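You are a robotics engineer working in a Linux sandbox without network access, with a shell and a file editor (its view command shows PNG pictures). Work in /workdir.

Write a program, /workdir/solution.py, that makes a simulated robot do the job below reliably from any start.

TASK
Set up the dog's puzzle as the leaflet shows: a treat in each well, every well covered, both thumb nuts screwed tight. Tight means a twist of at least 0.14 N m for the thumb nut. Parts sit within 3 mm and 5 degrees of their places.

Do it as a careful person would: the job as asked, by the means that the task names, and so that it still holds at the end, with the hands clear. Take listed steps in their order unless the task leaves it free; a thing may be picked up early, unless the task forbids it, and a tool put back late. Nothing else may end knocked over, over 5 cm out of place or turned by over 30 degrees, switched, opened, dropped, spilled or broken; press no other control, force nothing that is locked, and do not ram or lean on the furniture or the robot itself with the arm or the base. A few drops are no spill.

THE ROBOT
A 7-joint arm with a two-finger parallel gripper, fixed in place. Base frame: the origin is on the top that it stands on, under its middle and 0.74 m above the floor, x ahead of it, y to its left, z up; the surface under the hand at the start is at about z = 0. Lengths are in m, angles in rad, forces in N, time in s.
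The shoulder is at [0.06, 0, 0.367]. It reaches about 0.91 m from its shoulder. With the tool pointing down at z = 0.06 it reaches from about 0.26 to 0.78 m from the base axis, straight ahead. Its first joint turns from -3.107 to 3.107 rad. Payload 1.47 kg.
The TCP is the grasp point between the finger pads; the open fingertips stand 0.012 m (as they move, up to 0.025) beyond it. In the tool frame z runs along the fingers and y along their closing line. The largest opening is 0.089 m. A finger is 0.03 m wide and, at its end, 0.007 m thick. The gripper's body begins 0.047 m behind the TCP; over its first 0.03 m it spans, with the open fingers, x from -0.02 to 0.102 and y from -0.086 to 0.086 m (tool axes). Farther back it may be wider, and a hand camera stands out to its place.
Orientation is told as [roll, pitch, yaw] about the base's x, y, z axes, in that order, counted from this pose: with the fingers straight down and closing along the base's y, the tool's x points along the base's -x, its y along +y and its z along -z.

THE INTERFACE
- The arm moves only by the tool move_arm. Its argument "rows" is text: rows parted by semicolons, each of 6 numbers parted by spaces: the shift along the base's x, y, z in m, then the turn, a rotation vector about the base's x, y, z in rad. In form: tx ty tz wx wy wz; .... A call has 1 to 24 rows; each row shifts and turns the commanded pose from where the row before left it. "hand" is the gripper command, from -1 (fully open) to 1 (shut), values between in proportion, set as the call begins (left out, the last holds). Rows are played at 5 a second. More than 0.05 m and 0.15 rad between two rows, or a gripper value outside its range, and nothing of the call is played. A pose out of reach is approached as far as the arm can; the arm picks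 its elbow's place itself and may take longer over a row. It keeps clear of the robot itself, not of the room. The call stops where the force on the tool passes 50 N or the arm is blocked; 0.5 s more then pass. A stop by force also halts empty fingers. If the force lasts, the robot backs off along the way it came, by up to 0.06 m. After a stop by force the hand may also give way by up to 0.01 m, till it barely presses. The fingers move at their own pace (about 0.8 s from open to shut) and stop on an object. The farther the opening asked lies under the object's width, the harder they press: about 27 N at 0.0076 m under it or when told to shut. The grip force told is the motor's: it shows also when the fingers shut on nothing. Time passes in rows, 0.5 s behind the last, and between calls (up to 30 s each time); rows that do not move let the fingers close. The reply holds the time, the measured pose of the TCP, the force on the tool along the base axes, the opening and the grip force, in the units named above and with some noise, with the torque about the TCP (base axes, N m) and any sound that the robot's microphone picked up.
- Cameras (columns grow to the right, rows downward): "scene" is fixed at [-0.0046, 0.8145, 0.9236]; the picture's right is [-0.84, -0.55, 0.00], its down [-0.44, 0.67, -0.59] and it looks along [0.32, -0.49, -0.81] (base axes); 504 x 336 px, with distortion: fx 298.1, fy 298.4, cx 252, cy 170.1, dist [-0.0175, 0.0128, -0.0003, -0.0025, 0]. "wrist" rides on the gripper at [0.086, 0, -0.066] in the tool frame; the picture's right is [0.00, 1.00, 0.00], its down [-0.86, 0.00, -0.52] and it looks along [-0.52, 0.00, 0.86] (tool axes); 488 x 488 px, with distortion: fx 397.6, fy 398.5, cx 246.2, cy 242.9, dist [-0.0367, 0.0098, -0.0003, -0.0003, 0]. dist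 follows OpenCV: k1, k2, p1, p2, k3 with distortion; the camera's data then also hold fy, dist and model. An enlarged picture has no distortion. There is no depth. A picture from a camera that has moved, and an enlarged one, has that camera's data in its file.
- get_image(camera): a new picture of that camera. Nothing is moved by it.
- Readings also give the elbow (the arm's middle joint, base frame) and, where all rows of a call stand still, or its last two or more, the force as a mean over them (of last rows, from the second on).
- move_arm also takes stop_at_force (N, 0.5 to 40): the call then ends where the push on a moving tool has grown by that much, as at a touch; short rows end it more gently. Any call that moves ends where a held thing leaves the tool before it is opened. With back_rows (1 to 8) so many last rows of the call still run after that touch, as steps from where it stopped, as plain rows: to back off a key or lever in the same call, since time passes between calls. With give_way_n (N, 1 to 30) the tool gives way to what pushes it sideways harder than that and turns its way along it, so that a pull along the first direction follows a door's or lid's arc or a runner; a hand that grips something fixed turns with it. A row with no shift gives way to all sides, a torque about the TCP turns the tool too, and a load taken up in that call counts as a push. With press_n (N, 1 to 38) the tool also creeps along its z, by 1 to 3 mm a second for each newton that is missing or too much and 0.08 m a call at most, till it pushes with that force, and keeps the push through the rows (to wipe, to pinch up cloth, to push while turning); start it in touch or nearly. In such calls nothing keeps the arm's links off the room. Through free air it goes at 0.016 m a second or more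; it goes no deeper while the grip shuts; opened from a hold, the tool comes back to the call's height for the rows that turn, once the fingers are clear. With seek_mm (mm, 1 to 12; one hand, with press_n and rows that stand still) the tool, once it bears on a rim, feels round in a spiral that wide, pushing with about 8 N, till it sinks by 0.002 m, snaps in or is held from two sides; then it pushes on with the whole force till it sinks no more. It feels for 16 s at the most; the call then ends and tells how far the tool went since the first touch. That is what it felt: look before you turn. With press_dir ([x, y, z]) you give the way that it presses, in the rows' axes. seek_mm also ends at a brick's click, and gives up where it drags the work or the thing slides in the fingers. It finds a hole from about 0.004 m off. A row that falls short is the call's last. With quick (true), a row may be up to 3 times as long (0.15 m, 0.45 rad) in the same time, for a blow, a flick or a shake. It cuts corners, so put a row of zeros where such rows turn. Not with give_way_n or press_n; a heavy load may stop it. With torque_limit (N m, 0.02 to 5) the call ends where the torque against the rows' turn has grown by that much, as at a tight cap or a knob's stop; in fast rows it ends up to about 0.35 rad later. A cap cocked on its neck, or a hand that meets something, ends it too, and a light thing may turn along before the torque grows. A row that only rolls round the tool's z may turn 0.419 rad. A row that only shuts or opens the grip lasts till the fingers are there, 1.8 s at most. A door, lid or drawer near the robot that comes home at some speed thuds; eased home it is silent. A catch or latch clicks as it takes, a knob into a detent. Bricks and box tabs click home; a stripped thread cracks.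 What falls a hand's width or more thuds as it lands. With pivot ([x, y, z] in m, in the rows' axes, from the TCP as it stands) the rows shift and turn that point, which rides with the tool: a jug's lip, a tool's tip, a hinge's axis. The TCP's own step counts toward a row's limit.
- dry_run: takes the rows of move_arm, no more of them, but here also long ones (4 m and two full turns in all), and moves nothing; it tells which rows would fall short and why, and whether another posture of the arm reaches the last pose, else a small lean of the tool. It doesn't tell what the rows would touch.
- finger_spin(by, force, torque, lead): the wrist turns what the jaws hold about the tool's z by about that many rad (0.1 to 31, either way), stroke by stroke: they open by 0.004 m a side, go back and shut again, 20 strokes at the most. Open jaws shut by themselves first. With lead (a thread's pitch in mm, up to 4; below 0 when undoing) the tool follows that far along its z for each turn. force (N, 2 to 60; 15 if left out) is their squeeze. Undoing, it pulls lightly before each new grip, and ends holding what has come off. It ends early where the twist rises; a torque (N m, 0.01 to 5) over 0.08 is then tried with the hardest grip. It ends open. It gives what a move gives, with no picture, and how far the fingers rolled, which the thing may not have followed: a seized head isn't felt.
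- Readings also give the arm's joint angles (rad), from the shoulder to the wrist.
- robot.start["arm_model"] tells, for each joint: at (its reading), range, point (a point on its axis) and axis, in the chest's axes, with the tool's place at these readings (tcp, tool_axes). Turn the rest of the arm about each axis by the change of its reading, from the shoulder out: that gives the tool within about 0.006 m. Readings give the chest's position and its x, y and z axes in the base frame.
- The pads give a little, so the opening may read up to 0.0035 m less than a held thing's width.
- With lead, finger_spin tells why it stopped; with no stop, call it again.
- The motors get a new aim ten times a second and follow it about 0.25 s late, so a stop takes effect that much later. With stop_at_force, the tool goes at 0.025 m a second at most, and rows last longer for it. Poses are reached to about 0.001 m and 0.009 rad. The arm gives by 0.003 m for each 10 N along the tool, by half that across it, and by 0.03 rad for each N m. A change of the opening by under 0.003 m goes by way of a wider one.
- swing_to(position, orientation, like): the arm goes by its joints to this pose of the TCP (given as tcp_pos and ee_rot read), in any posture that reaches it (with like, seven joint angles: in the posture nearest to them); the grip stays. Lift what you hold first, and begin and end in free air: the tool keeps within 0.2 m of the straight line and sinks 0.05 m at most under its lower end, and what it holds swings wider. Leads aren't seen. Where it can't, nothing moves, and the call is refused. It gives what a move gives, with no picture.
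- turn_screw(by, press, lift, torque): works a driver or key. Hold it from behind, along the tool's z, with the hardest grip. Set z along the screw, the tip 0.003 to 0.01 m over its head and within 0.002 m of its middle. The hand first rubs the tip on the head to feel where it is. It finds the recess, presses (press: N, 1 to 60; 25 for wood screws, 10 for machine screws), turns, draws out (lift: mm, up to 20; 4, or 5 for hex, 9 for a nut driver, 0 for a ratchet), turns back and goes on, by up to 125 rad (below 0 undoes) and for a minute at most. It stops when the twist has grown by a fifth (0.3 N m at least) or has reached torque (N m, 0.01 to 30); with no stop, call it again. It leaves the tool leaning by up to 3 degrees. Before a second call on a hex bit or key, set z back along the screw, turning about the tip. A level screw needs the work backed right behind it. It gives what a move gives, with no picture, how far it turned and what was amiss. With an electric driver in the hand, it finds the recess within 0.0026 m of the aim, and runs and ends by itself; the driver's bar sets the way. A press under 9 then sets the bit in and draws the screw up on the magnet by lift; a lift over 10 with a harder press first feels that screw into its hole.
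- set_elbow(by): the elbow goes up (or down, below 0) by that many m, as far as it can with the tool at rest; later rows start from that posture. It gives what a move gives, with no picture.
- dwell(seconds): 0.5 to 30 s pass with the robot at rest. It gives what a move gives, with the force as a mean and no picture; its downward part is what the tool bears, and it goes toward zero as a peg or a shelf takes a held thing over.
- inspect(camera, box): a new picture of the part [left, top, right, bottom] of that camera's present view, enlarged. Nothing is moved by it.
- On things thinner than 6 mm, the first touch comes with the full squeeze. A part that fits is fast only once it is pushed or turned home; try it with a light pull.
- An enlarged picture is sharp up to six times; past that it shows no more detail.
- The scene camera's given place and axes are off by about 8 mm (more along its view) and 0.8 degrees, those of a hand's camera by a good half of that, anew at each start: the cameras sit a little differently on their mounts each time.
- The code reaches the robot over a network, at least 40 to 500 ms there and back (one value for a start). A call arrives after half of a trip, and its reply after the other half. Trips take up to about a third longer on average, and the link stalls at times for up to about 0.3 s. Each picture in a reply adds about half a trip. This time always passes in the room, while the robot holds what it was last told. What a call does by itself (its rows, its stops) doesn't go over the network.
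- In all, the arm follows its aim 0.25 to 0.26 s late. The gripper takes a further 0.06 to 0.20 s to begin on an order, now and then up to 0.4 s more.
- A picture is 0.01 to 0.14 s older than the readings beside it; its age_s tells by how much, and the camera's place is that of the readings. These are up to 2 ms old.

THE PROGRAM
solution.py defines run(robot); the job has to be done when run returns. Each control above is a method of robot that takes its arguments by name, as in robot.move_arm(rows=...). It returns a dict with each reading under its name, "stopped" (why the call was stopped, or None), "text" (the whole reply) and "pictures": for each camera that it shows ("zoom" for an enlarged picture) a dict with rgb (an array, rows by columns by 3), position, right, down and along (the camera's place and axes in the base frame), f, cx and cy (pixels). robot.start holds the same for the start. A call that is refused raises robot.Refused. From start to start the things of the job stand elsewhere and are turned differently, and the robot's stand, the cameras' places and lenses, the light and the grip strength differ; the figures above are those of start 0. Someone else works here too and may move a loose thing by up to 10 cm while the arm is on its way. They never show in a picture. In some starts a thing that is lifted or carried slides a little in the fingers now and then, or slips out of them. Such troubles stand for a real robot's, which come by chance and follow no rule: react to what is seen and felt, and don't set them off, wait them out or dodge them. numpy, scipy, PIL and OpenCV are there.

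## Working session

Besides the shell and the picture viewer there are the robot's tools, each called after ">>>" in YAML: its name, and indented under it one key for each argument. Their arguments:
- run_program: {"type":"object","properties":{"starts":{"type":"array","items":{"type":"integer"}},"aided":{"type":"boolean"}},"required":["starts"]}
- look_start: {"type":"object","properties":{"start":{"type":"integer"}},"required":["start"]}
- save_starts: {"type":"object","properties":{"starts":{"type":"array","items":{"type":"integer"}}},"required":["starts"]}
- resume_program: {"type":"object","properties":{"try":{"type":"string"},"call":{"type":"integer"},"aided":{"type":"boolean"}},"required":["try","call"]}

Start 0 reads:
time: 0.0
tcp_pos: [0.4624, -0.0193, 0.2625]
ee_rot: [0.0, 0.0, 0.0]
wrist_force: [-0.2, -0.3, 0.0]
torque: [-0.03, 0.0, 0.0]
finger_gap: 0.0886
grasp_force: 0.0
joint angles: [1.424, -0.726, -1.321, 2.334, -0.778, 1.162, -2.587]
elbow: [0.0846, -0.1907, 0.5941]
chest position: [-0.0001, -0.0, 0.3667]
chest axes: [[1.0, 0.0004, 0.0], [-0.0004, 1.0, 0.0], [0.0, 0.0, 1.0]]
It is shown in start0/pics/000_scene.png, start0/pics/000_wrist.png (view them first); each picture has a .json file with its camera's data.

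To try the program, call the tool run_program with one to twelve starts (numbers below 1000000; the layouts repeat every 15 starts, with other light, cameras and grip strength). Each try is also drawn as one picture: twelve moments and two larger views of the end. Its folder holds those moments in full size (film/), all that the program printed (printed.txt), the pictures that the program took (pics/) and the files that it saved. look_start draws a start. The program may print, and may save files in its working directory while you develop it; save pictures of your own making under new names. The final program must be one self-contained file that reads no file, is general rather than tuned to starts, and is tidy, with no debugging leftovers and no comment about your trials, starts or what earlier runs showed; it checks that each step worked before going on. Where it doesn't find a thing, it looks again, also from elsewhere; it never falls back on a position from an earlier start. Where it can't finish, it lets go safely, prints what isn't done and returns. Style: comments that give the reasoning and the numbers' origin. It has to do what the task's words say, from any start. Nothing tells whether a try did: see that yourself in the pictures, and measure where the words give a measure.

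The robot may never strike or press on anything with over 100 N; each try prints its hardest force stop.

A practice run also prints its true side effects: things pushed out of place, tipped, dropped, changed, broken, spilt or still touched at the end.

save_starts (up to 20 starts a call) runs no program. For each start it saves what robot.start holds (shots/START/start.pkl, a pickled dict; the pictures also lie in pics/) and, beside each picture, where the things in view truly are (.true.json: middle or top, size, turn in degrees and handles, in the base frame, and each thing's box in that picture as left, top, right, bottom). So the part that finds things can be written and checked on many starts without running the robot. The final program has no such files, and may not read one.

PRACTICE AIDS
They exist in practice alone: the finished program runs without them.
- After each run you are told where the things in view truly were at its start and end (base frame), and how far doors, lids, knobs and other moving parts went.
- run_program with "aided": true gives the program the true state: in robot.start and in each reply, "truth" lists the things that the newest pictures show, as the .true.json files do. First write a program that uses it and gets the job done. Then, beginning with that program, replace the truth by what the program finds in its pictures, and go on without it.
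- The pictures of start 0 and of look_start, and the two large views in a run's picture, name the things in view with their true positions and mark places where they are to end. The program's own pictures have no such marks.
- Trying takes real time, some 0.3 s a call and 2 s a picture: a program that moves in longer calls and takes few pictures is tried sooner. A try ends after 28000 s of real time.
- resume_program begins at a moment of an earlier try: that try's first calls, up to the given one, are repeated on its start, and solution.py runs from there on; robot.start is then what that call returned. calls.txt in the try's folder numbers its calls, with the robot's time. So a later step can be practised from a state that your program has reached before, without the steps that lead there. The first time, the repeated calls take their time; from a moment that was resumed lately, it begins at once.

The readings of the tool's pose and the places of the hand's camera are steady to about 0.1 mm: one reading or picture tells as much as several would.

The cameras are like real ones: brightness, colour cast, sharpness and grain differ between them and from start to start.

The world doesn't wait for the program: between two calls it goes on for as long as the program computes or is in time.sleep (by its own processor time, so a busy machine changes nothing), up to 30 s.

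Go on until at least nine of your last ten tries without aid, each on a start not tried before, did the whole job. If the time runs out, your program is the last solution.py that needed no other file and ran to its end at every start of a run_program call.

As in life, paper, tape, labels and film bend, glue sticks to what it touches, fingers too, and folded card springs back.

```bash
cd /workdir; ls -laR . | head -50; cat start0/pics/*.json; nproc; python3 -c "import cv2, scipy, numpy; print(cv2.__version__, scipy.__version__, numpy.__version__)"
```

```text
.:
total 16
drwxr-xr-x  4 agent agent 4096 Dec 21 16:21 .
drwxr-xr-x 22 root  root  4096 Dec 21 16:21 ..
drwxr-xr-x  2 agent agent 4096 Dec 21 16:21 pics
drwxr-xr-x  3 agent agent 4096 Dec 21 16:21 start0

./pics:
total 8
drwxr-xr-x 2 agent agent 4096 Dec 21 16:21 .
drwxr-xr-x 4 agent agent 4096 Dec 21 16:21 ..

./start0:
total 12
drwxr-xr-x 3 agent agent 4096 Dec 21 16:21 .
drwxr-xr-x 4 agent agent 4096 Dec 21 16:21 ..
drwxr-xr-x 2 agent agent 4096 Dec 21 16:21 pics

./start0/pics:
total 488
drwxr-xr-x 2 agent agent   4096 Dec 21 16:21 .
drwxr-xr-x 3 agent agent   4096 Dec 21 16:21 ..
-rw-r--r-- 1 agent agent    279 Jan  1  1970 000_scene.json
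-rw-r--r-- 1 agent agent 244722 Jan  1  1970 000_scene.png
-rw-r--r-- 1 agent agent    275 Jan  1  1970 000_wrist.json
-rw-r--r-- 1 agent agent 237016 Jan  1  1970 000_wrist.png
{"position": [-0.0046, 0.8145, 0.9236], "right": [-0.8364, -0.5482, 0.0], "down": [-0.4419, 0.6742, -0.5918], "along": [0.3244, -0.495, -0.8061], "f": 298.1, "cx": 252.0, "cy": 170.1, "fy": 298.4, "dist": [-0.0175, 0.0128, -0.0003, -0.0025, 0], "model": "radial", "age_s": 0.075}{"position": [0.3765, -0.0186, 0.3285], "right": [-0.0016, 1.0, 0.0017], "down": [0.8557, 0.0004, 0.5176], "along": [0.5176, 0.0022, -0.8557], "f": 397.6, "cx": 246.2, "cy": 242.9, "fy": 398.5, "dist": [-0.0367, 0.0098, -0.0003, -0.0003, 0], "model": "radial", "age_s": 0.02}2
4.12.0 1.16.1 2.3.5
```

View /workdir/start0/pics/000_scene.png

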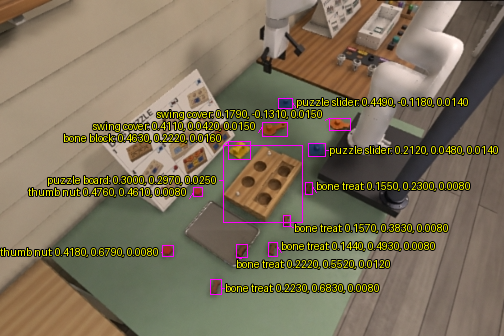

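View /workdir/start0/pics/000_wrist.png

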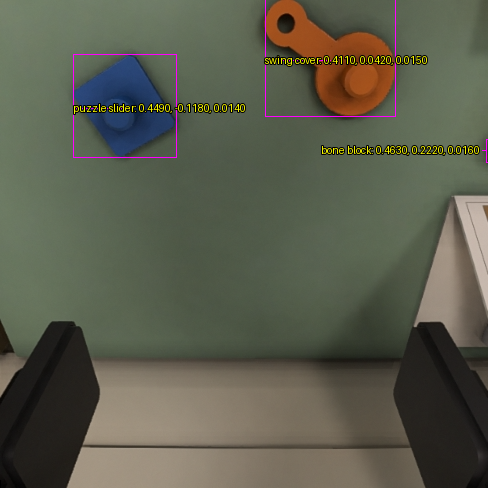

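>>> save_starts:
  starts: [0,1,2,3,4,5,6,7,8,9,10,11,12,13,14]

```text
shots/0: start.pkl, pics/000_scene.true.json, pics/000_wrist.true.json
shots/1: start.pkl, pics/000_scene.true.json, pics/000_wrist.true.json
shots/2: start.pkl, pics/000_scene.true.json, pics/000_wrist.true.json
shots/3: start.pkl, pics/000_scene.true.json, pics/000_wrist.true.json
shots/4: start.pkl, pics/000_scene.true.json, pics/000_wrist.true.json
shots/5: start.pkl, pics/000_scene.true.json, pics/000_wrist.true.json
shots/6: start.pkl, pics/000_scene.true.json, pics/000_wrist.true.json
shots/7: start.pkl, pics/000_scene.true.json, pics/000_wrist.true.json
shots/8: start.pkl, pics/000_scene.true.json, pics/000_wrist.true.json
shots/9: start.pkl, pics/000_scene.true.json, pics/000_wrist.true.json
shots/10: start.pkl, pics/000_scene.true.json, pics/000_wrist.true.json
shots/11: start.pkl, pics/000_scene.true.json, pics/000_wrist.true.json
shots/12: start.pkl, pics/000_scene.true.json, pics/000_wrist.true.json
shots/13: start.pkl, pics/000_scene.true.json, pics/000_wrist.true.json
shots/14: start.pkl, pics/000_scene.true.json, pics/000_wrist.true.json
```

>>> look_start:
  start: 1

```text
time: 0.0
tcp_pos: [0.3815, 0.0876, 0.3591]
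ee_rot: [0.0, 0.0, 0.0]
wrist_force: [-0.4, 0.0, 0.6]
torque: [-0.01, 0.01, 0.01]
finger_gap: 0.0889
grasp_force: 0.0
joint angles: [1.239, -0.724, -0.763, 2.381, -0.489, 1.358, -2.412]
elbow: [0.0404, -0.1666, 0.61]
chest position: [-0.0001, 0.0, 0.3672]
chest axes: [[1.0, 0.0, 0.0], [0.0, 1.0, 0.0], [0.0, 0.0, 1.0]]
pictures: runs/002_start1/pics/000_scene.png, runs/002_start1/pics/000_wrist.png
```

```bash
cd /workdir; ls -R shots/0 runs; cat shots/0/pics/000_scene.true.json; echo; cat shots/0/pics/000_wrist.true.json; echo; python3 -c "
import pickle
s=pickle.load(open('shots/0/start.pkl','rb'))
for k,v in s.items():
    if k=='pictures':
        for c,p in v.items(): print(c,{a:(b.shape if a=='rgb' else b) for a,b in p.items()})
    else: print(k,v)
"
```

```text
runs:
002_start1

runs/002_start1:
pics

runs/002_start1/pics:
000_scene.json
000_scene.png
000_wrist.json
000_wrist.png

shots/0:
pics
start.pkl

shots/0/pics:
000_scene.json
000_scene.png
000_scene.true.json
000_wrist.json
000_wrist.png
000_wrist.true.json
{"time_s": 0.0, "things": [{"name": "puzzle board", "centre": [0.3, 0.297, 0.025], "size": [0.26, 0.17, 0.05], "yaw": -89.0, "tilt": 0, "foot_top_z": [0.0, 0.05], "box": [223, 145, 302, 222]}, {"name": "bone treat", "centre": [0.223, 0.683, 0.008], "size": [0.038, 0.021, 0.016], "yaw": 106.0, "tilt": 0, "foot_top_z": [0.0, 0.016], "box": [210, 279, 221, 294]}, {"name": "bone treat", "centre": [0.155, 0.23, 0.008], "size": [0.038, 0.021, 0.016], "yaw": 106.0, "tilt": 0, "foot_top_z": [0.0, 0.016], "box": [305, 182, 312, 194]}, {"name": "bone treat", "centre": [0.222, 0.552, 0.012], "size": [0.038, 0.021, 0.016], "yaw": 90.0, "tilt": 0, "foot_top_z": [0.004, 0.02], "box": [236, 244, 247, 257]}, {"name": "bone treat", "centre": [0.157, 0.383, 0.008], "size":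 [0.038, 0.021, 0.016], "yaw": -61.0, "tilt": 0, "foot_top_z": [0.0, 0.016], "box": [283, 215, 290, 226]}, {"name": "bone treat", "centre": [0.144, 0.493, 0.008], "size": [0.038, 0.021, 0.016], "yaw": 103.0, "tilt": 0, "foot_top_z": [0.0, 0.016], "box": [268, 242, 277, 256]}, {"name": "puzzle slider", "centre": [0.449, -0.118, 0.014], "size": [0.062, 0.06, 0.027], "yaw": 28.0, "tilt": 0, "foot_top_z": [0.0, 0.027], "box": [278, 98, 292, 108]}, {"name": "swing cover", "centre": [0.179, -0.131, 0.015], "size": [0.11, 0.06, 0.029], "yaw": 22.0, "tilt": 0, "foot_top_z": [0.0, 0.029], "box": [329, 118, 350, 130]}, {"name": "puzzle slider", "centre": [0.212, 0.048, 0.014], "size": [0.062, 0.06, 0.027], "yaw": 122.0, "tilt": 0, "foot_top_z": [0.0, 0.027], "box": [308, 143, 325, 156]}, {"name": "swing cover", "centre": [0.411, 0.042, 0.015], "size": [0.11, 0.06, 0.029], "yaw": 57.0, "tilt": 0, "foot_top_z": [0.0, 0.029], "box": [262, 122, 287, 136]}, {"name": "bone block", "centre": [0.463, 0.222, 0.016], "size": [0.066, 0.06, 0.031], "yaw": -95.0, "tilt": 0, "foot_top_z": [0.0, 0.031], "box": [228, 141, 250, 159]}, {"name": "thumb nut", "centre": [0.418, 0.679, 0.008], "size": [0.03, 0.03, 0.016], "yaw": -134.0, "tilt": 0, "foot_top_z": [0.0, 0.016], "box": [162, 245, 173, 256]}, {"name": "thumb nut", "centre": [0.476, 0.461, 0.008], "size": [0.03, 0.03, 0.016], "yaw": -92.0, "tilt": 0, "foot_top_z": [0.0, 0.016], "box": [193, 187, 202, 196]}]}
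{"time_s": 0.0, "things": [{"name": "puzzle board", "centre": [0.3, 0.297, 0.025], "size": [0.26, 0.17, 0.05], "yaw": -89.0, "tilt": 0, "foot_top_z": [0.0, 0.05]}, {"name": "bone treat", "centre": [0.223, 0.683, 0.008], "size": [0.038, 0.021, 0.016], "yaw": 106.0, "tilt": 0, "foot_top_z": [0.0, 0.016]}, {"name": "bone treat", "centre": [0.155, 0.23, 0.008], "size": [0.038, 0.021, 0.016], "yaw": 106.0, "tilt": 0, "foot_top_z": [0.0, 0.016]}, {"name": "bone treat", "centre": [0.222, 0.552, 0.012], "size": [0.038, 0.021, 0.016], "yaw": 90.0, "tilt": 0, "foot_top_z": [0.004, 0.02]}, {"name": "bone treat", "centre": [0.157, 0.383, 0.008], "size": [0.038, 0.021, 0.016], "yaw": -61.0, "tilt": 0, "foot_top_z": [0.0, 0.016]}, {"name": "bone treat", "centre": [0.144, 0.493, 0.008], "size": [0.038, 0.021, 0.016], "yaw": 103.0, "tilt": 0, "foot_top_z": [0.0, 0.016]}, {"name": "puzzle slider", "centre": [0.449, -0.118, 0.014], "size": [0.062, 0.06, 0.027], "yaw": 28.0, "tilt": 0, "foot_top_z": [0.0, 0.027], "box": [73, 54, 176, 157]}, {"name": "swing cover", "centre": [0.179, -0.131, 0.015], "size": [0.11, 0.06, 0.029], "yaw": 22.0, "tilt": 0, "foot_top_z": [0.0, 0.029]}, {"name": "puzzle slider", "centre": [0.212, 0.048, 0.014], "size": [0.062, 0.06, 0.027], "yaw": 122.0, "tilt": 0, "foot_top_z": [0.0, 0.027]}, {"name": "swing cover", "centre": [0.411, 0.042, 0.015], "size": [0.11, 0.06, 0.029], "yaw": 57.0, "tilt": 0, "foot_top_z": [0.0, 0.029], "box": [265, -1, 395, 116]}, {"name": "bone block", "centre": [0.463, 0.222, 0.016], "size": [0.066, 0.06, 0.031], "yaw": -95.0, "tilt": 0, "foot_top_z": [0.0, 0.031], "box": [486, 139, 494, 162]}, {"name": "thumb nut", "centre": [0.418, 0.679, 0.008], "size": [0.03, 0.03, 0.016], "yaw": -134.0, "tilt": 0, "foot_top_z": [0.0, 0.016]}, {"name":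 "thumb nut", "centre": [0.476, 0.461, 0.008], "size": [0.03, 0.03, 0.016], "yaw": -92.0, "tilt": 0, "foot_top_z": [0.0, 0.016]}]}
stopped None
text time: 0.0
tcp_pos: [0.4624, -0.0193, 0.2625]
ee_rot: [0.0, 0.0, 0.0]
wrist_force: [-0.2, -0.3, 0.0]
torque: [-0.03, 0.0, 0.0]
finger_gap: 0.0886
grasp_force: 0.0
joint angles: [1.424, -0.726, -1.321, 2.334, -0.778, 1.162, -2.587]
elbow: [0.0846, -0.1907, 0.5941]
chest position: [-0.0001, -0.0, 0.3667]
chest axes: [[1.0, 0.0004, 0.0], [-0.0004, 1.0, 0.0], [0.0, 0.0, 1.0]]
time 0.0
tcp_pos [0.4624, -0.0193, 0.2625]
ee_rot [0.0, 0.0, 0.0]
wrist_force [-0.2, -0.3, 0.0]
torque [-0.03, 0.0, 0.0]
finger_gap 0.0886
grasp_force 0.0
joint angles [1.424, -0.726, -1.321, 2.334, -0.778, 1.162, -2.587]
elbow [0.0846, -0.1907, 0.5941]
chest position [-0.0001, -0.0, 0.3667]
chest axes [[1.0, 0.0004, 0.0], [-0.0004, 1.0, 0.0], [0.0, 0.0, 1.0]]
scene {'position': array([-0.0046,  0.8145,  0.9236]), 'right': array([-0.8364, -0.5482,  0.    ]), 'down': array([-0.4419,  0.6742, -0.5918]), 'along': array([ 0.3244, -0.495 , -0.8061]), 'f': 298.1, 'cx': 252.0, 'cy': 170.1, 'fy': 298.4, 'dist': array([-0.0175,  0.0128, -0.0003, -0.0025,  0.    ]), 'model': 'radial', 'age_s': 0.075, 'rgb': (336, 504, 3)}
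wrist {'position': array([ 0.3765, -0.0186,  0.3285]), 'right': array([-0.0016,  1.    ,  0.0017]), 'down': array([8.557e-01, 4.000e-04, 5.176e-01]), 'along': array([ 0.5176,  0.0022, -0.8557]), 'f': 397.6, 'cx': 246.2, 'cy': 242.9, 'fy': 398.5, 'dist': array([-0.0367,  0.0098, -0.0003, -0.0003,  0.    ]), 'model': 'radial', 'age_s': 0.02, 'rgb': (488, 488, 3)}
arm_model {'at': [1.42401, -0.72658, -1.32121, 2.33281, -0.77772, 1.16204, -2.58728], 'range': [[-3.05433, 3.05433], [-2.02458, 2.05949], [-3.05433, 3.05433], [-0.05236, 3.15905], [-3.05433, 3.05433], [-1.65806, 3.10669], [-3.05433, 3.05433]], 'point': [[0.06, 0.0, 0.0], [0.06, 0.0, 0.0], [0.0316, -0.1925, 0.2191], [0.0833, -0.1904, 0.2277], [0.3978, -0.0595, 0.1423], [0.3978, -0.0595, 0.1423], [0.4624, -0.0195, 0.0453]], 'axis': [[0.0, 0.0, 1.0], [-0.9893, 0.1462, 0.0], [-0.0971, -0.6571, 0.7475], [-0.1385, 0.7527, 0.6437], [0.7801, 0.4833, -0.3973], [-0.5268, 0.85, -0.0002], [0.0003, -0.0001, -1.0]], 'slides': [False, False, False, False, False, False, False], 'tcp': [0.4624, -0.0195, -0.1045], 'tool_axes': [[-1.0, -0.0004, -0.0003], [-0.0004, 1.0, -0.0001], [0.0003, -0.0001, -1.0]]}
```

View /workdir/runs/002_start1/pics/000_scene.png

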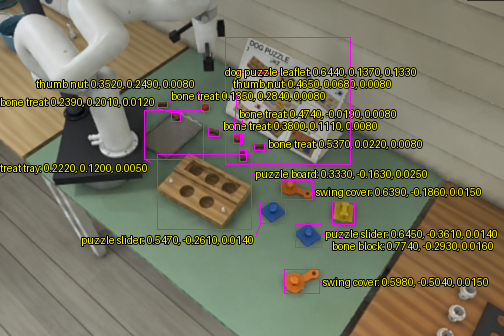

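View /workdir/runs/002_start1/pics/000_wrist.png

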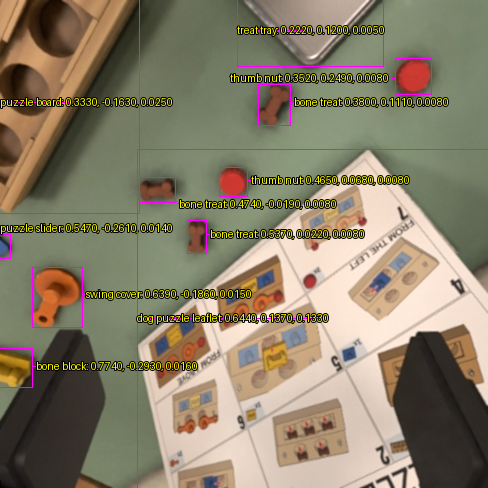

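```bash
cd /workdir; mkdir -p my; python3 -c "
import pickle, numpy as np, cv2, json
ims=[];ws=[]
for i in range(15):
    s=pickle.load(open(f'shots/{i}/start.pkl','rb'))
    a=s['pictures']['scene']['rgb'].copy(); cv2.putText(a,str(i),(5,25),0,1,(255,0,0),2)
    ims.append(a); ws.append(s['pictures']['wrist']['rgb'])
    print(i,a.shape,ws[-1].shape,s['tcp_pos'],s['pictures']['scene']['position'],s['pictures']['scene']['f'],s['pictures']['wrist']['f'])
    t=json.load(open(f'shots/{i}/pics/000_scene.true.json'))
    for th in t['things']: print('    ',th['name'],th['centre'],th['size'],th['yaw'],[ (k,v) for k,v in th.items() if k not in('name','centre','size','yaw','tilt','foot_top_z','box')])
ims.append(ims[0]*0)
for k in range(4):
    m=np.vstack([np.hstack(ims[4*k:4*k+2]),np.hstack(ims[4*k+2:4*k+4])])
    cv2.imwrite(f'my/scenes{k}.png',cv2.resize(m[:,:,::-1],None,fx=1.5,fy=1.5,interpolation=cv2.INTER_CUBIC))
"
```

```text
0 (336, 504, 3) (488, 488, 3) [0.4624, -0.0193, 0.2625] [-0.0046  0.8145  0.9236] 298.1 397.6
     puzzle board [0.3, 0.297, 0.025] [0.26, 0.17, 0.05] -89.0 []
     bone treat [0.223, 0.683, 0.008] [0.038, 0.021, 0.016] 106.0 []
     bone treat [0.155, 0.23, 0.008] [0.038, 0.021, 0.016] 106.0 []
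     bone treat [0.222, 0.552, 0.012] [0.038, 0.021, 0.016] 90.0 []
     bone treat [0.157, 0.383, 0.008] [0.038, 0.021, 0.016] -61.0 []
     bone treat [0.144, 0.493, 0.008] [0.038, 0.021, 0.016] 103.0 []
     puzzle slider [0.449, -0.118, 0.014] [0.062, 0.06, 0.027] 28.0 []
     swing cover [0.179, -0.131, 0.015] [0.11, 0.06, 0.029] 22.0 []
     puzzle slider [0.212, 0.048, 0.014] [0.062, 0.06, 0.027] 122.0 []
     swing cover [0.411, 0.042, 0.015] [0.11, 0.06, 0.029] 57.0 []
     bone block [0.463, 0.222, 0.016] [0.066, 0.06, 0.031] -95.0 []
     thumb nut [0.418, 0.679, 0.008] [0.03, 0.03, 0.016] -134.0 []
     thumb nut [0.476, 0.461, 0.008] [0.03, 0.03, 0.016] -92.0 []
1 (336, 504, 3) (488, 488, 3) [0.3815, 0.0876, 0.3591] [ 0.386  -1.0039  1.1707] 429.6 397.6
     puzzle board [0.333, -0.163, 0.025] [0.26, 0.17, 0.05] 141.0 []
     bone treat [0.38, 0.111, 0.008] [0.038, 0.021, 0.016] 154.0 []
     bone treat [0.239, 0.201, 0.012] [0.038, 0.021, 0.016] 124.0 []
     bone treat [0.185, 0.284, 0.008] [0.038, 0.021, 0.016] 175.0 []
     bone treat [0.537, 0.022, 0.008] [0.038, 0.021, 0.016] 175.0 []
     bone treat [0.474, -0.019, 0.008] [0.038, 0.021, 0.016] 96.0 []
     puzzle slider [0.645, -0.361, 0.014] [0.062, 0.06, 0.027] -60.0 []
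     swing cover [0.598, -0.504, 0.015] [0.11, 0.06, 0.029] -161.0 []
     puzzle slider [0.547, -0.261, 0.014] [0.062, 0.06, 0.027] 32.0 []
     swing cover [0.639, -0.186, 0.015] [0.11, 0.06, 0.029] 148.0 []
     bone block [0.774, -0.293, 0.016] [0.066, 0.06, 0.031] 70.0 []
     thumb nut [0.465, 0.068, 0.008] [0.03, 0.03, 0.016] -168.0 []
     thumb nut [0.352, 0.249, 0.008] [0.03, 0.03, 0.016] 124.0 []
     dog puzzle leaflet [0.644, 0.137, 0.133] [0.42, 0.193, 0.265] -45.0 []
     treat tray [0.222, 0.12, 0.005] [0.15, 0.21, 0.01] -43.0 []
2 (336, 504, 3) (488, 488, 3) [0.4765, -0.2408, 0.2589] [ 0.2929 -0.3795  1.1824] 336.4 397.6
     puzzle board [0.389, -0.035, 0.025] [0.26, 0.17, 0.05] -45.0 []
     bone treat [0.234, 0.386, 0.008] [0.038, 0.021, 0.016] 41.0 []
     bone treat [0.365, 0.203, 0.008] [0.038, 0.021, 0.016] -178.0 []
     bone treat [0.184, -0.169, 0.008] [0.038, 0.021, 0.016] -88.0 []
     bone treat [0.401, 0.134, 0.008] [0.038, 0.021, 0.016] 49.0 []
     bone treat [0.542, 0.029, 0.008] [0.038, 0.021, 0.016] 81.0 []
     puzzle slider [0.39, -0.241, 0.014] [0.062, 0.06, 0.027] -52.0 []
     swing cover [0.809, -0.273, 0.015] [0.11, 0.06, 0.029] -169.0 []
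     puzzle slider [0.514, -0.208, 0.014] [0.062, 0.06, 0.027] -105.0 []
     swing cover [0.792, -0.108, 0.015] [0.11, 0.06, 0.029] -169.0 []
     bone block [0.632, -0.075, 0.016] [0.066, 0.06, 0.031] 20.0 []
     thumb nut [0.356, 0.272, 0.008] [0.03, 0.03, 0.016] -46.0 []
3 (336, 504, 3) (488, 488, 3) [0.365, -0.3791, 0.3039] [ 0.5768 -1.193   1.5126] 439.5 397.6
     puzzle board [0.443, -0.147, 0.025] [0.26, 0.17, 0.05] -46.0 []
     bone treat [0.381, 0.237, 0.008] [0.038, 0.021, 0.016] 162.0 []
     bone treat [0.197, -0.139, 0.008] [0.038, 0.021, 0.016] 139.0 []
     bone treat [0.334, 0.055, 0.012] [0.038, 0.021, 0.016] 23.0 []
     bone treat [0.279, -0.191, 0.008] [0.038, 0.021, 0.016] -173.0 []
     puzzle slider [0.32, -0.313, 0.014] [0.062, 0.06, 0.027] 86.0 []
     swing cover [0.577, -0.409, 0.015] [0.11, 0.06, 0.029] -115.0 []
     puzzle slider [0.726, -0.17, 0.014] [0.062, 0.06, 0.027] 17.0 []
     swing cover [0.707, -0.298, 0.015] [0.11, 0.06, 0.029] 155.0 []
     bone block [0.492, 0.018, 0.016] [0.066, 0.06, 0.031] -65.0 []
     thumb nut [0.444, 0.114, 0.008] [0.03, 0.03, 0.016] 124.0 []
4 (336, 504, 3) (488, 488, 3) [0.3426, -0.1909, 0.2781] [0.4789 0.7016 0.9994] 336.6 397.6
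     puzzle board [0.431, 0.123, 0.025] [0.26, 0.17, 0.05] -40.0 []
     bone treat [0.593, 0.009, 0.008] [0.038, 0.021, 0.016] 46.0 []
     bone treat [0.337, -0.043, 0.008] [0.038, 0.021, 0.016] 67.0 []
     bone treat [0.61, 0.263, 0.012] [0.038, 0.021, 0.016] 137.0 []
     bone treat [0.642, 0.052, 0.008] [0.038, 0.021, 0.016] -106.0 []
     bone treat [0.385, -0.12, 0.008] [0.038, 0.021, 0.016] -108.0 []
     puzzle slider [0.175, 0.108, 0.014] [0.062, 0.06, 0.027] -7.0 []
     swing cover [0.142, -0.15, 0.015] [0.11, 0.06, 0.029] -146.0 []
     puzzle slider [0.247, 0.002, 0.014] [0.062, 0.06, 0.027] 79.0 []
     swing cover [0.181, -0.281, 0.015] [0.11, 0.06, 0.029] 108.0 []
     bone block [0.29, -0.164, 0.016] [0.066, 0.06, 0.031] -114.0 []
     thumb nut [0.737, 0.355, 0.008] [0.03, 0.03, 0.016] -124.0 []
     thumb nut [0.783, 0.322, 0.008] [0.03, 0.03, 0.016] -61.0 []
     dog puzzle leaflet [0.681, -0.112, 0.133] [0.42, 0.193, 0.265] -135.0 []
5 (336, 504, 3) (488, 488, 3) [0.4627, -0.165, 0.2745] [-0.1985 -0.778   0.9674] 356.5 397.6
     puzzle board [0.224, -0.267, 0.025] [0.26, 0.17, 0.05] -167.0 []
     bone treat [0.397, 0.136, 0.008] [0.038, 0.021, 0.016] -110.0 []
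     bone treat [0.295, 0.092, 0.008] [0.038, 0.021, 0.016] 9.0 []
     bone treat [0.314, -0.001, 0.012] [0.038, 0.021, 0.016] -95.0 []
     bone treat [0.479, -0.131, 0.008] [0.038, 0.021, 0.016] -11.0 []
     puzzle slider [0.246, -0.504, 0.014] [0.062, 0.06, 0.027] -60.0 []
     swing cover [0.182, -0.774, 0.015] [0.11, 0.06, 0.029] 140.0 []
     puzzle slider [0.442, -0.229, 0.014] [0.062, 0.06, 0.027] 26.0 []
     swing cover [0.498, -0.631, 0.015] [0.11, 0.06, 0.029] 30.0 []
     bone block [0.385, -0.457, 0.016] [0.066, 0.06, 0.031] -50.0 []
     thumb nut [0.494, 0.05, 0.008] [0.03, 0.03, 0.016] -98.0 []
     thumb nut [0.489, 0.172, 0.008] [0.03, 0.03, 0.016] 136.0 []
     dog puzzle leaflet [0.624, -0.25, 0.133] [0.42, 0.193, 0.265] -90.0 []
     treat tray [0.305, -0.05, 0.005] [0.15, 0.21, 0.01] -90.0 []
6 (336, 504, 3) (488, 488, 3) [0.1933, -0.3193, 0.2554] [ 0.6841 -1.2199  0.8859] 439.5 397.6
     puzzle board [0.539, -0.247, 0.025] [0.26, 0.17, 0.05] -54.0 []
     bone treat [0.364, 0.078, 0.012] [0.038, 0.021, 0.016] -178.0 []
     bone treat [0.493, 0.15, 0.008] [0.038, 0.021, 0.016] 156.0 []
     bone treat [0.214, 0.21, 0.008] [0.038, 0.021, 0.016] 151.0 []
     bone treat [0.418, 0.34, 0.008] [0.038, 0.021, 0.016] 130.0 []
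     bone treat [0.443, 0.201, 0.008] [0.038, 0.021, 0.016] -2.0 []
     puzzle slider [0.751, -0.332, 0.014] [0.062, 0.06, 0.027] 30.0 []
     swing cover [0.647, -0.489, 0.015] [0.11, 0.06, 0.029] -17.0 []
     puzzle slider [0.516, 0.059, 0.014] [0.062, 0.06, 0.027] 93.0 []
     swing cover [0.63, -0.009, 0.015] [0.11, 0.06, 0.029] -66.0 []
     bone block [0.443, -0.003, 0.016] [0.066, 0.06, 0.031] 38.0 []
     thumb nut [0.2, -0.118, 0.008] [0.03, 0.03, 0.016] 1.0 []
     thumb nut [0.294, -0.168, 0.008] [0.03, 0.03, 0.016] 62.0 []
7 (336, 504, 3) (488, 488, 3) [0.4145, -0.2823, 0.3111] [ 0.4314 -0.7539  0.8857] 366.2 397.6
     puzzle board [0.453, -0.117, 0.025] [0.26, 0.17, 0.05] -45.0 []
     bone treat [0.207, 0.28, 0.008] [0.038, 0.021, 0.016] 136.0 []
     bone treat [0.265, 0.074, 0.012] [0.038, 0.021, 0.016] -62.0 []
     bone treat [0.501, 0.021, 0.008] [0.038, 0.021, 0.016] 94.0 []
     bone treat [0.311, -0.026, 0.008] [0.038, 0.021, 0.016] 50.0 []
     bone treat [0.587, -0.023, 0.008] [0.038, 0.021, 0.016] -141.0 []
     puzzle slider [0.32, -0.203, 0.014] [0.062, 0.06, 0.027] -150.0 []
     swing cover [0.571, -0.452, 0.015] [0.11, 0.06, 0.029] -101.0 []
     puzzle slider [0.382, -0.362, 0.014] [0.062, 0.06, 0.027] 91.0 []
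     swing cover [0.708, -0.296, 0.015] [0.11, 0.06, 0.029] -145.0 []
     bone block [0.672, -0.106, 0.016] [0.066, 0.06, 0.031] 0.0 []
     thumb nut [0.171, 0.12, 0.008] [0.03, 0.03, 0.016] -58.0 []
8 (336, 504, 3) (488, 488, 3) [0.2716, -0.3514, 0.2793] [-0.2484 -0.8414  0.6417] 356.1 397.6
     puzzle board [0.325, -0.278, 0.025] [0.26, 0.17, 0.05] -91.0 []
     bone treat [0.304, -0.065, 0.012] [0.038, 0.021, 0.016] -159.0 []
     bone treat [0.103, -0.228, 0.008] [0.038, 0.021, 0.016] 119.0 []
     bone treat [0.466, 0.096, 0.008] [0.038, 0.021, 0.016] -117.0 []
     bone treat [0.385, 0.001, 0.012] [0.038, 0.021, 0.016] -78.0 []
     bone treat [0.452, -0.168, 0.008] [0.038, 0.021, 0.016] -78.0 []
     puzzle slider [0.473, -0.327, 0.014] [0.062, 0.06, 0.027] 63.0 []
     swing cover [0.063, -0.491, 0.015] [0.11, 0.06, 0.029] -2.0 []
     puzzle slider [0.231, -0.592, 0.014] [0.062, 0.06, 0.027] 176.0 []
     swing cover [0.426, -0.639, 0.015] [0.11, 0.06, 0.029] -18.0 []
     bone block [0.574, -0.532, 0.016] [0.066, 0.06, 0.031] 5.0 []
     thumb nut [0.459, -0.005, 0.008] [0.03, 0.03, 0.016] 162.0 []
     thumb nut [0.288, 0.088, 0.008] [0.03, 0.03, 0.016] -5.0 []
     dog puzzle leaflet [0.624, -0.25, 0.133] [0.42, 0.193, 0.265] -90.0 []
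     treat tray [0.305, -0.05, 0.005] [0.15, 0.21, 0.01] -90.0 []
9 (336, 504, 3) (488, 488, 3) [0.1713, -0.4882, 0.2647] [-0.1072 -1.0286  0.688 ] 363.0 397.6
     puzzle board [0.305, -0.39, 0.025] [0.26, 0.17, 0.05] -92.0 []
     bone treat [0.155, -0.214, 0.008] [0.038, 0.021, 0.016] 45.0 []
     bone treat [0.48, -0.085, 0.008] [0.038, 0.021, 0.016] 101.0 []
     bone treat [0.446, -0.442, 0.008] [0.038, 0.021, 0.016] -47.0 []
     bone treat [0.281, -0.118, 0.012] [0.038, 0.021, 0.016] 113.0 []
     bone treat [0.481, -0.354, 0.008] [0.038, 0.021, 0.016] 43.0 []
     puzzle slider [0.455, -0.523, 0.014] [0.062, 0.06, 0.027] 26.0 []
     swing cover [0.45, -0.691, 0.015] [0.11, 0.06, 0.029] -64.0 []
     puzzle slider [0.125, -0.313, 0.014] [0.062, 0.06, 0.027] -114.0 []
     swing cover [0.325, -0.646, 0.015] [0.11, 0.06, 0.029] -62.0 []
     bone block [0.146, -0.74, 0.016] [0.066, 0.06, 0.031] -56.0 []
     thumb nut [0.31, -0.001, 0.008] [0.03, 0.03, 0.016] -79.0 []
10 (336, 504, 3) (488, 488, 3) [0.4233, -0.0089, 0.3217] [ 1.167  -0.351   1.0856] 439.5 397.6
     puzzle board [0.328, 0.301, 0.025] [0.26, 0.17, 0.05] -7.0 []
     bone treat [0.188, 0.123, 0.008] [0.038, 0.021, 0.016] -164.0 []
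     bone treat [0.268, 0.439, 0.008] [0.038, 0.021, 0.016] 22.0 []
     bone treat [0.195, 0.485, 0.008] [0.038, 0.021, 0.016] -83.0 []
     bone treat [-0.006, 0.294, 0.012] [0.038, 0.021, 0.016] 71.0 []
     bone treat [0.016, 0.377, 0.012] [0.038, 0.021, 0.016] -124.0 []
     puzzle slider [0.524, 0.121, 0.014] [0.062, 0.06, 0.027] 84.0 []
     swing cover [0.722, 0.18, 0.015] [0.11, 0.06, 0.029] 48.0 []
     puzzle slider [0.388, 0.106, 0.014] [0.062, 0.06, 0.027] 39.0 []
     swing cover [0.709, 0.394, 0.015] [0.11, 0.06, 0.029] 18.0 []
     bone block [0.585, 0.367, 0.016] [0.066, 0.06, 0.031] -55.0 []
     thumb nut [-0.02, 0.516, 0.008] [0.03, 0.03, 0.016] 61.0 []
     thumb nut [0.065, 0.477, 0.008] [0.03, 0.03, 0.016] 43.0 []
11 (336, 504, 3) (488, 488, 3) [0.2425, 0.2765, 0.3114] [ 1.2036 -0.4193  1.0633] 439.5 397.6
     puzzle board [0.436, 0.342, 0.025] [0.26, 0.17, 0.05] 92.0 []
     bone treat [0.093, 0.458, 0.008] [0.038, 0.021, 0.016] 26.0 []
     bone treat [0.127, 0.229, 0.012] [0.038, 0.021, 0.016] 171.0 []
     bone treat [0.27, 0.131, 0.008] [0.038, 0.021, 0.016] 146.0 []
     bone treat [0.274, 0.324, 0.008] [0.038, 0.021, 0.016] -179.0 []
     bone treat [0.284, 0.396, 0.008] [0.038, 0.021, 0.016] 147.0 []
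     puzzle slider [0.595, 0.085, 0.014] [0.062, 0.06, 0.027] 71.0 []
     swing cover [0.738, 0.161, 0.015] [0.11, 0.06, 0.029] -154.0 []
     puzzle slider [0.624, 0.302, 0.014] [0.062, 0.06, 0.027] 98.0 []
     swing cover [0.729, 0.452, 0.015] [0.11, 0.06, 0.029] -163.0 []
     bone block [0.582, 0.43, 0.016] [0.066, 0.06, 0.031] 75.0 []
     thumb nut [-0.06, 0.365, 0.008] [0.03, 0.03, 0.016] 126.0 []
     thumb nut [0.155, 0.439, 0.008] [0.03, 0.03, 0.016] 105.0 []
     treat tray [0.104, 0.251, 0.005] [0.15, 0.21, 0.01] 12.0 []
     dog puzzle leaflet [0.377, 0.605, 0.133] [0.42, 0.193, 0.265] -2.0 []
12 (336, 504, 3) (488, 488, 3) [0.4625, -0.0205, 0.2973] [ 0.528  -1.0782  1.1755] 439.5 397.6
     puzzle board [0.443, -0.145, 0.025] [0.26, 0.17, 0.05] 41.0 []
     bone treat [0.294, 0.033, 0.012] [0.038, 0.021, 0.016] 116.0 []
     bone treat [0.368, 0.084, 0.008] [0.038, 0.021, 0.016] 170.0 []
     bone treat [0.176, -0.159, 0.008] [0.038, 0.021, 0.016] 180.0 []
     bone treat [0.291, -0.303, 0.008] [0.038, 0.021, 0.016] 143.0 []
     bone treat [0.179, 0.119, 0.008] [0.038, 0.021, 0.016] -46.0 []
     puzzle slider [0.496, -0.389, 0.014] [0.062, 0.06, 0.027] 51.0 []
     swing cover [0.572, -0.53, 0.015] [0.11, 0.06, 0.029] -87.0 []
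     puzzle slider [0.605, -0.352, 0.014] [0.062, 0.06, 0.027] 15.0 []
     swing cover [0.755, -0.322, 0.015] [0.11, 0.06, 0.029] 15.0 []
     bone block [0.641, -0.189, 0.016] [0.066, 0.06, 0.031] -165.0 []
     thumb nut [0.419, 0.032, 0.008] [0.03, 0.03, 0.016] -15.0 []
     thumb nut [0.362, 0.162, 0.008] [0.03, 0.03, 0.016] -52.0 []
     dog puzzle leaflet [0.617, 0.056, 0.133] [0.42, 0.193, 0.265] -45.0 []
     treat tray [0.251, -0.032, 0.005] [0.15, 0.21, 0.01] -45.0 []
13 (336, 504, 3) (488, 488, 3) [0.3699, 0.1284, 0.2612] [ 1.0667 -0.0142  0.9118] 369.2 397.6
     puzzle board [0.35, 0.25, 0.025] [0.26, 0.17, 0.05] 0.0 []
     bone treat [0.398, 0.079, 0.008] [0.038, 0.021, 0.016] 42.0 []
     bone treat [0.27, 0.04, 0.008] [0.038, 0.021, 0.016] 172.0 []
     bone treat [0.052, 0.308, 0.012] [0.038, 0.021, 0.016] 43.0 []
     bone treat [0.323, 0.375, 0.008] [0.038, 0.021, 0.016] -141.0 []
     bone treat [0.156, 0.391, 0.008] [0.038, 0.021, 0.016] -131.0 []
     puzzle slider [0.539, 0.074, 0.014] [0.062, 0.06, 0.027] 148.0 []
     swing cover [0.706, 0.206, 0.015] [0.11, 0.06, 0.029] -46.0 []
     puzzle slider [0.556, 0.221, 0.014] [0.062, 0.06, 0.027] 21.0 []
     swing cover [0.789, 0.381, 0.015] [0.11, 0.06, 0.029] 23.0 []
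     bone block [0.591, 0.35, 0.016] [0.066, 0.06, 0.031] 48.0 []
     thumb nut [0.235, 0.387, 0.008] [0.03, 0.03, 0.016] -44.0 []
     thumb nut [0.034, 0.467, 0.008] [0.03, 0.03, 0.016] 43.0 []
     treat tray [0.076, 0.281, 0.005] [0.15, 0.21, 0.01] -13.0 []
14 (336, 504, 3) (488, 488, 3) [0.2748, -0.2532, 0.3149] [-0.1034 -1.0699  1.1309] 439.5 397.6
     puzzle board [0.297, -0.307, 0.025] [0.26, 0.17, 0.05] -90.0 []
     bone treat [0.448, -0.279, 0.008] [0.038, 0.021, 0.016] 137.0 []
     bone treat [0.276, -0.015, 0.012] [0.038, 0.021, 0.016] -72.0 []
     bone treat [0.457, -0.118, 0.008] [0.038, 0.021, 0.016] -56.0 []
     bone treat [0.372, -0.086, 0.012] [0.038, 0.021, 0.016] -154.0 []
     bone treat [0.35, 0.081, 0.008] [0.038, 0.021, 0.016] -36.0 []
     puzzle slider [0.298, -0.689, 0.014] [0.062, 0.06, 0.027] -149.0 []
     swing cover [0.079, -0.586, 0.015] [0.11, 0.06, 0.029] 18.0 []
     puzzle slider [0.228, -0.529, 0.014] [0.062, 0.06, 0.027] 6.0 []
     swing cover [0.466, -0.563, 0.015] [0.11, 0.06, 0.029] 46.0 []
     bone block [0.446, -0.404, 0.016] [0.066, 0.06, 0.031] 11.0 []
     thumb nut [0.281, 0.129, 0.008] [0.03, 0.03, 0.016] -93.0 []
     treat tray [0.287, -0.062, 0.005] [0.15, 0.21, 0.01] -83.0 []
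     dog puzzle leaflet [0.615, -0.224, 0.133] [0.42, 0.193, 0.265] -92.0 []
```

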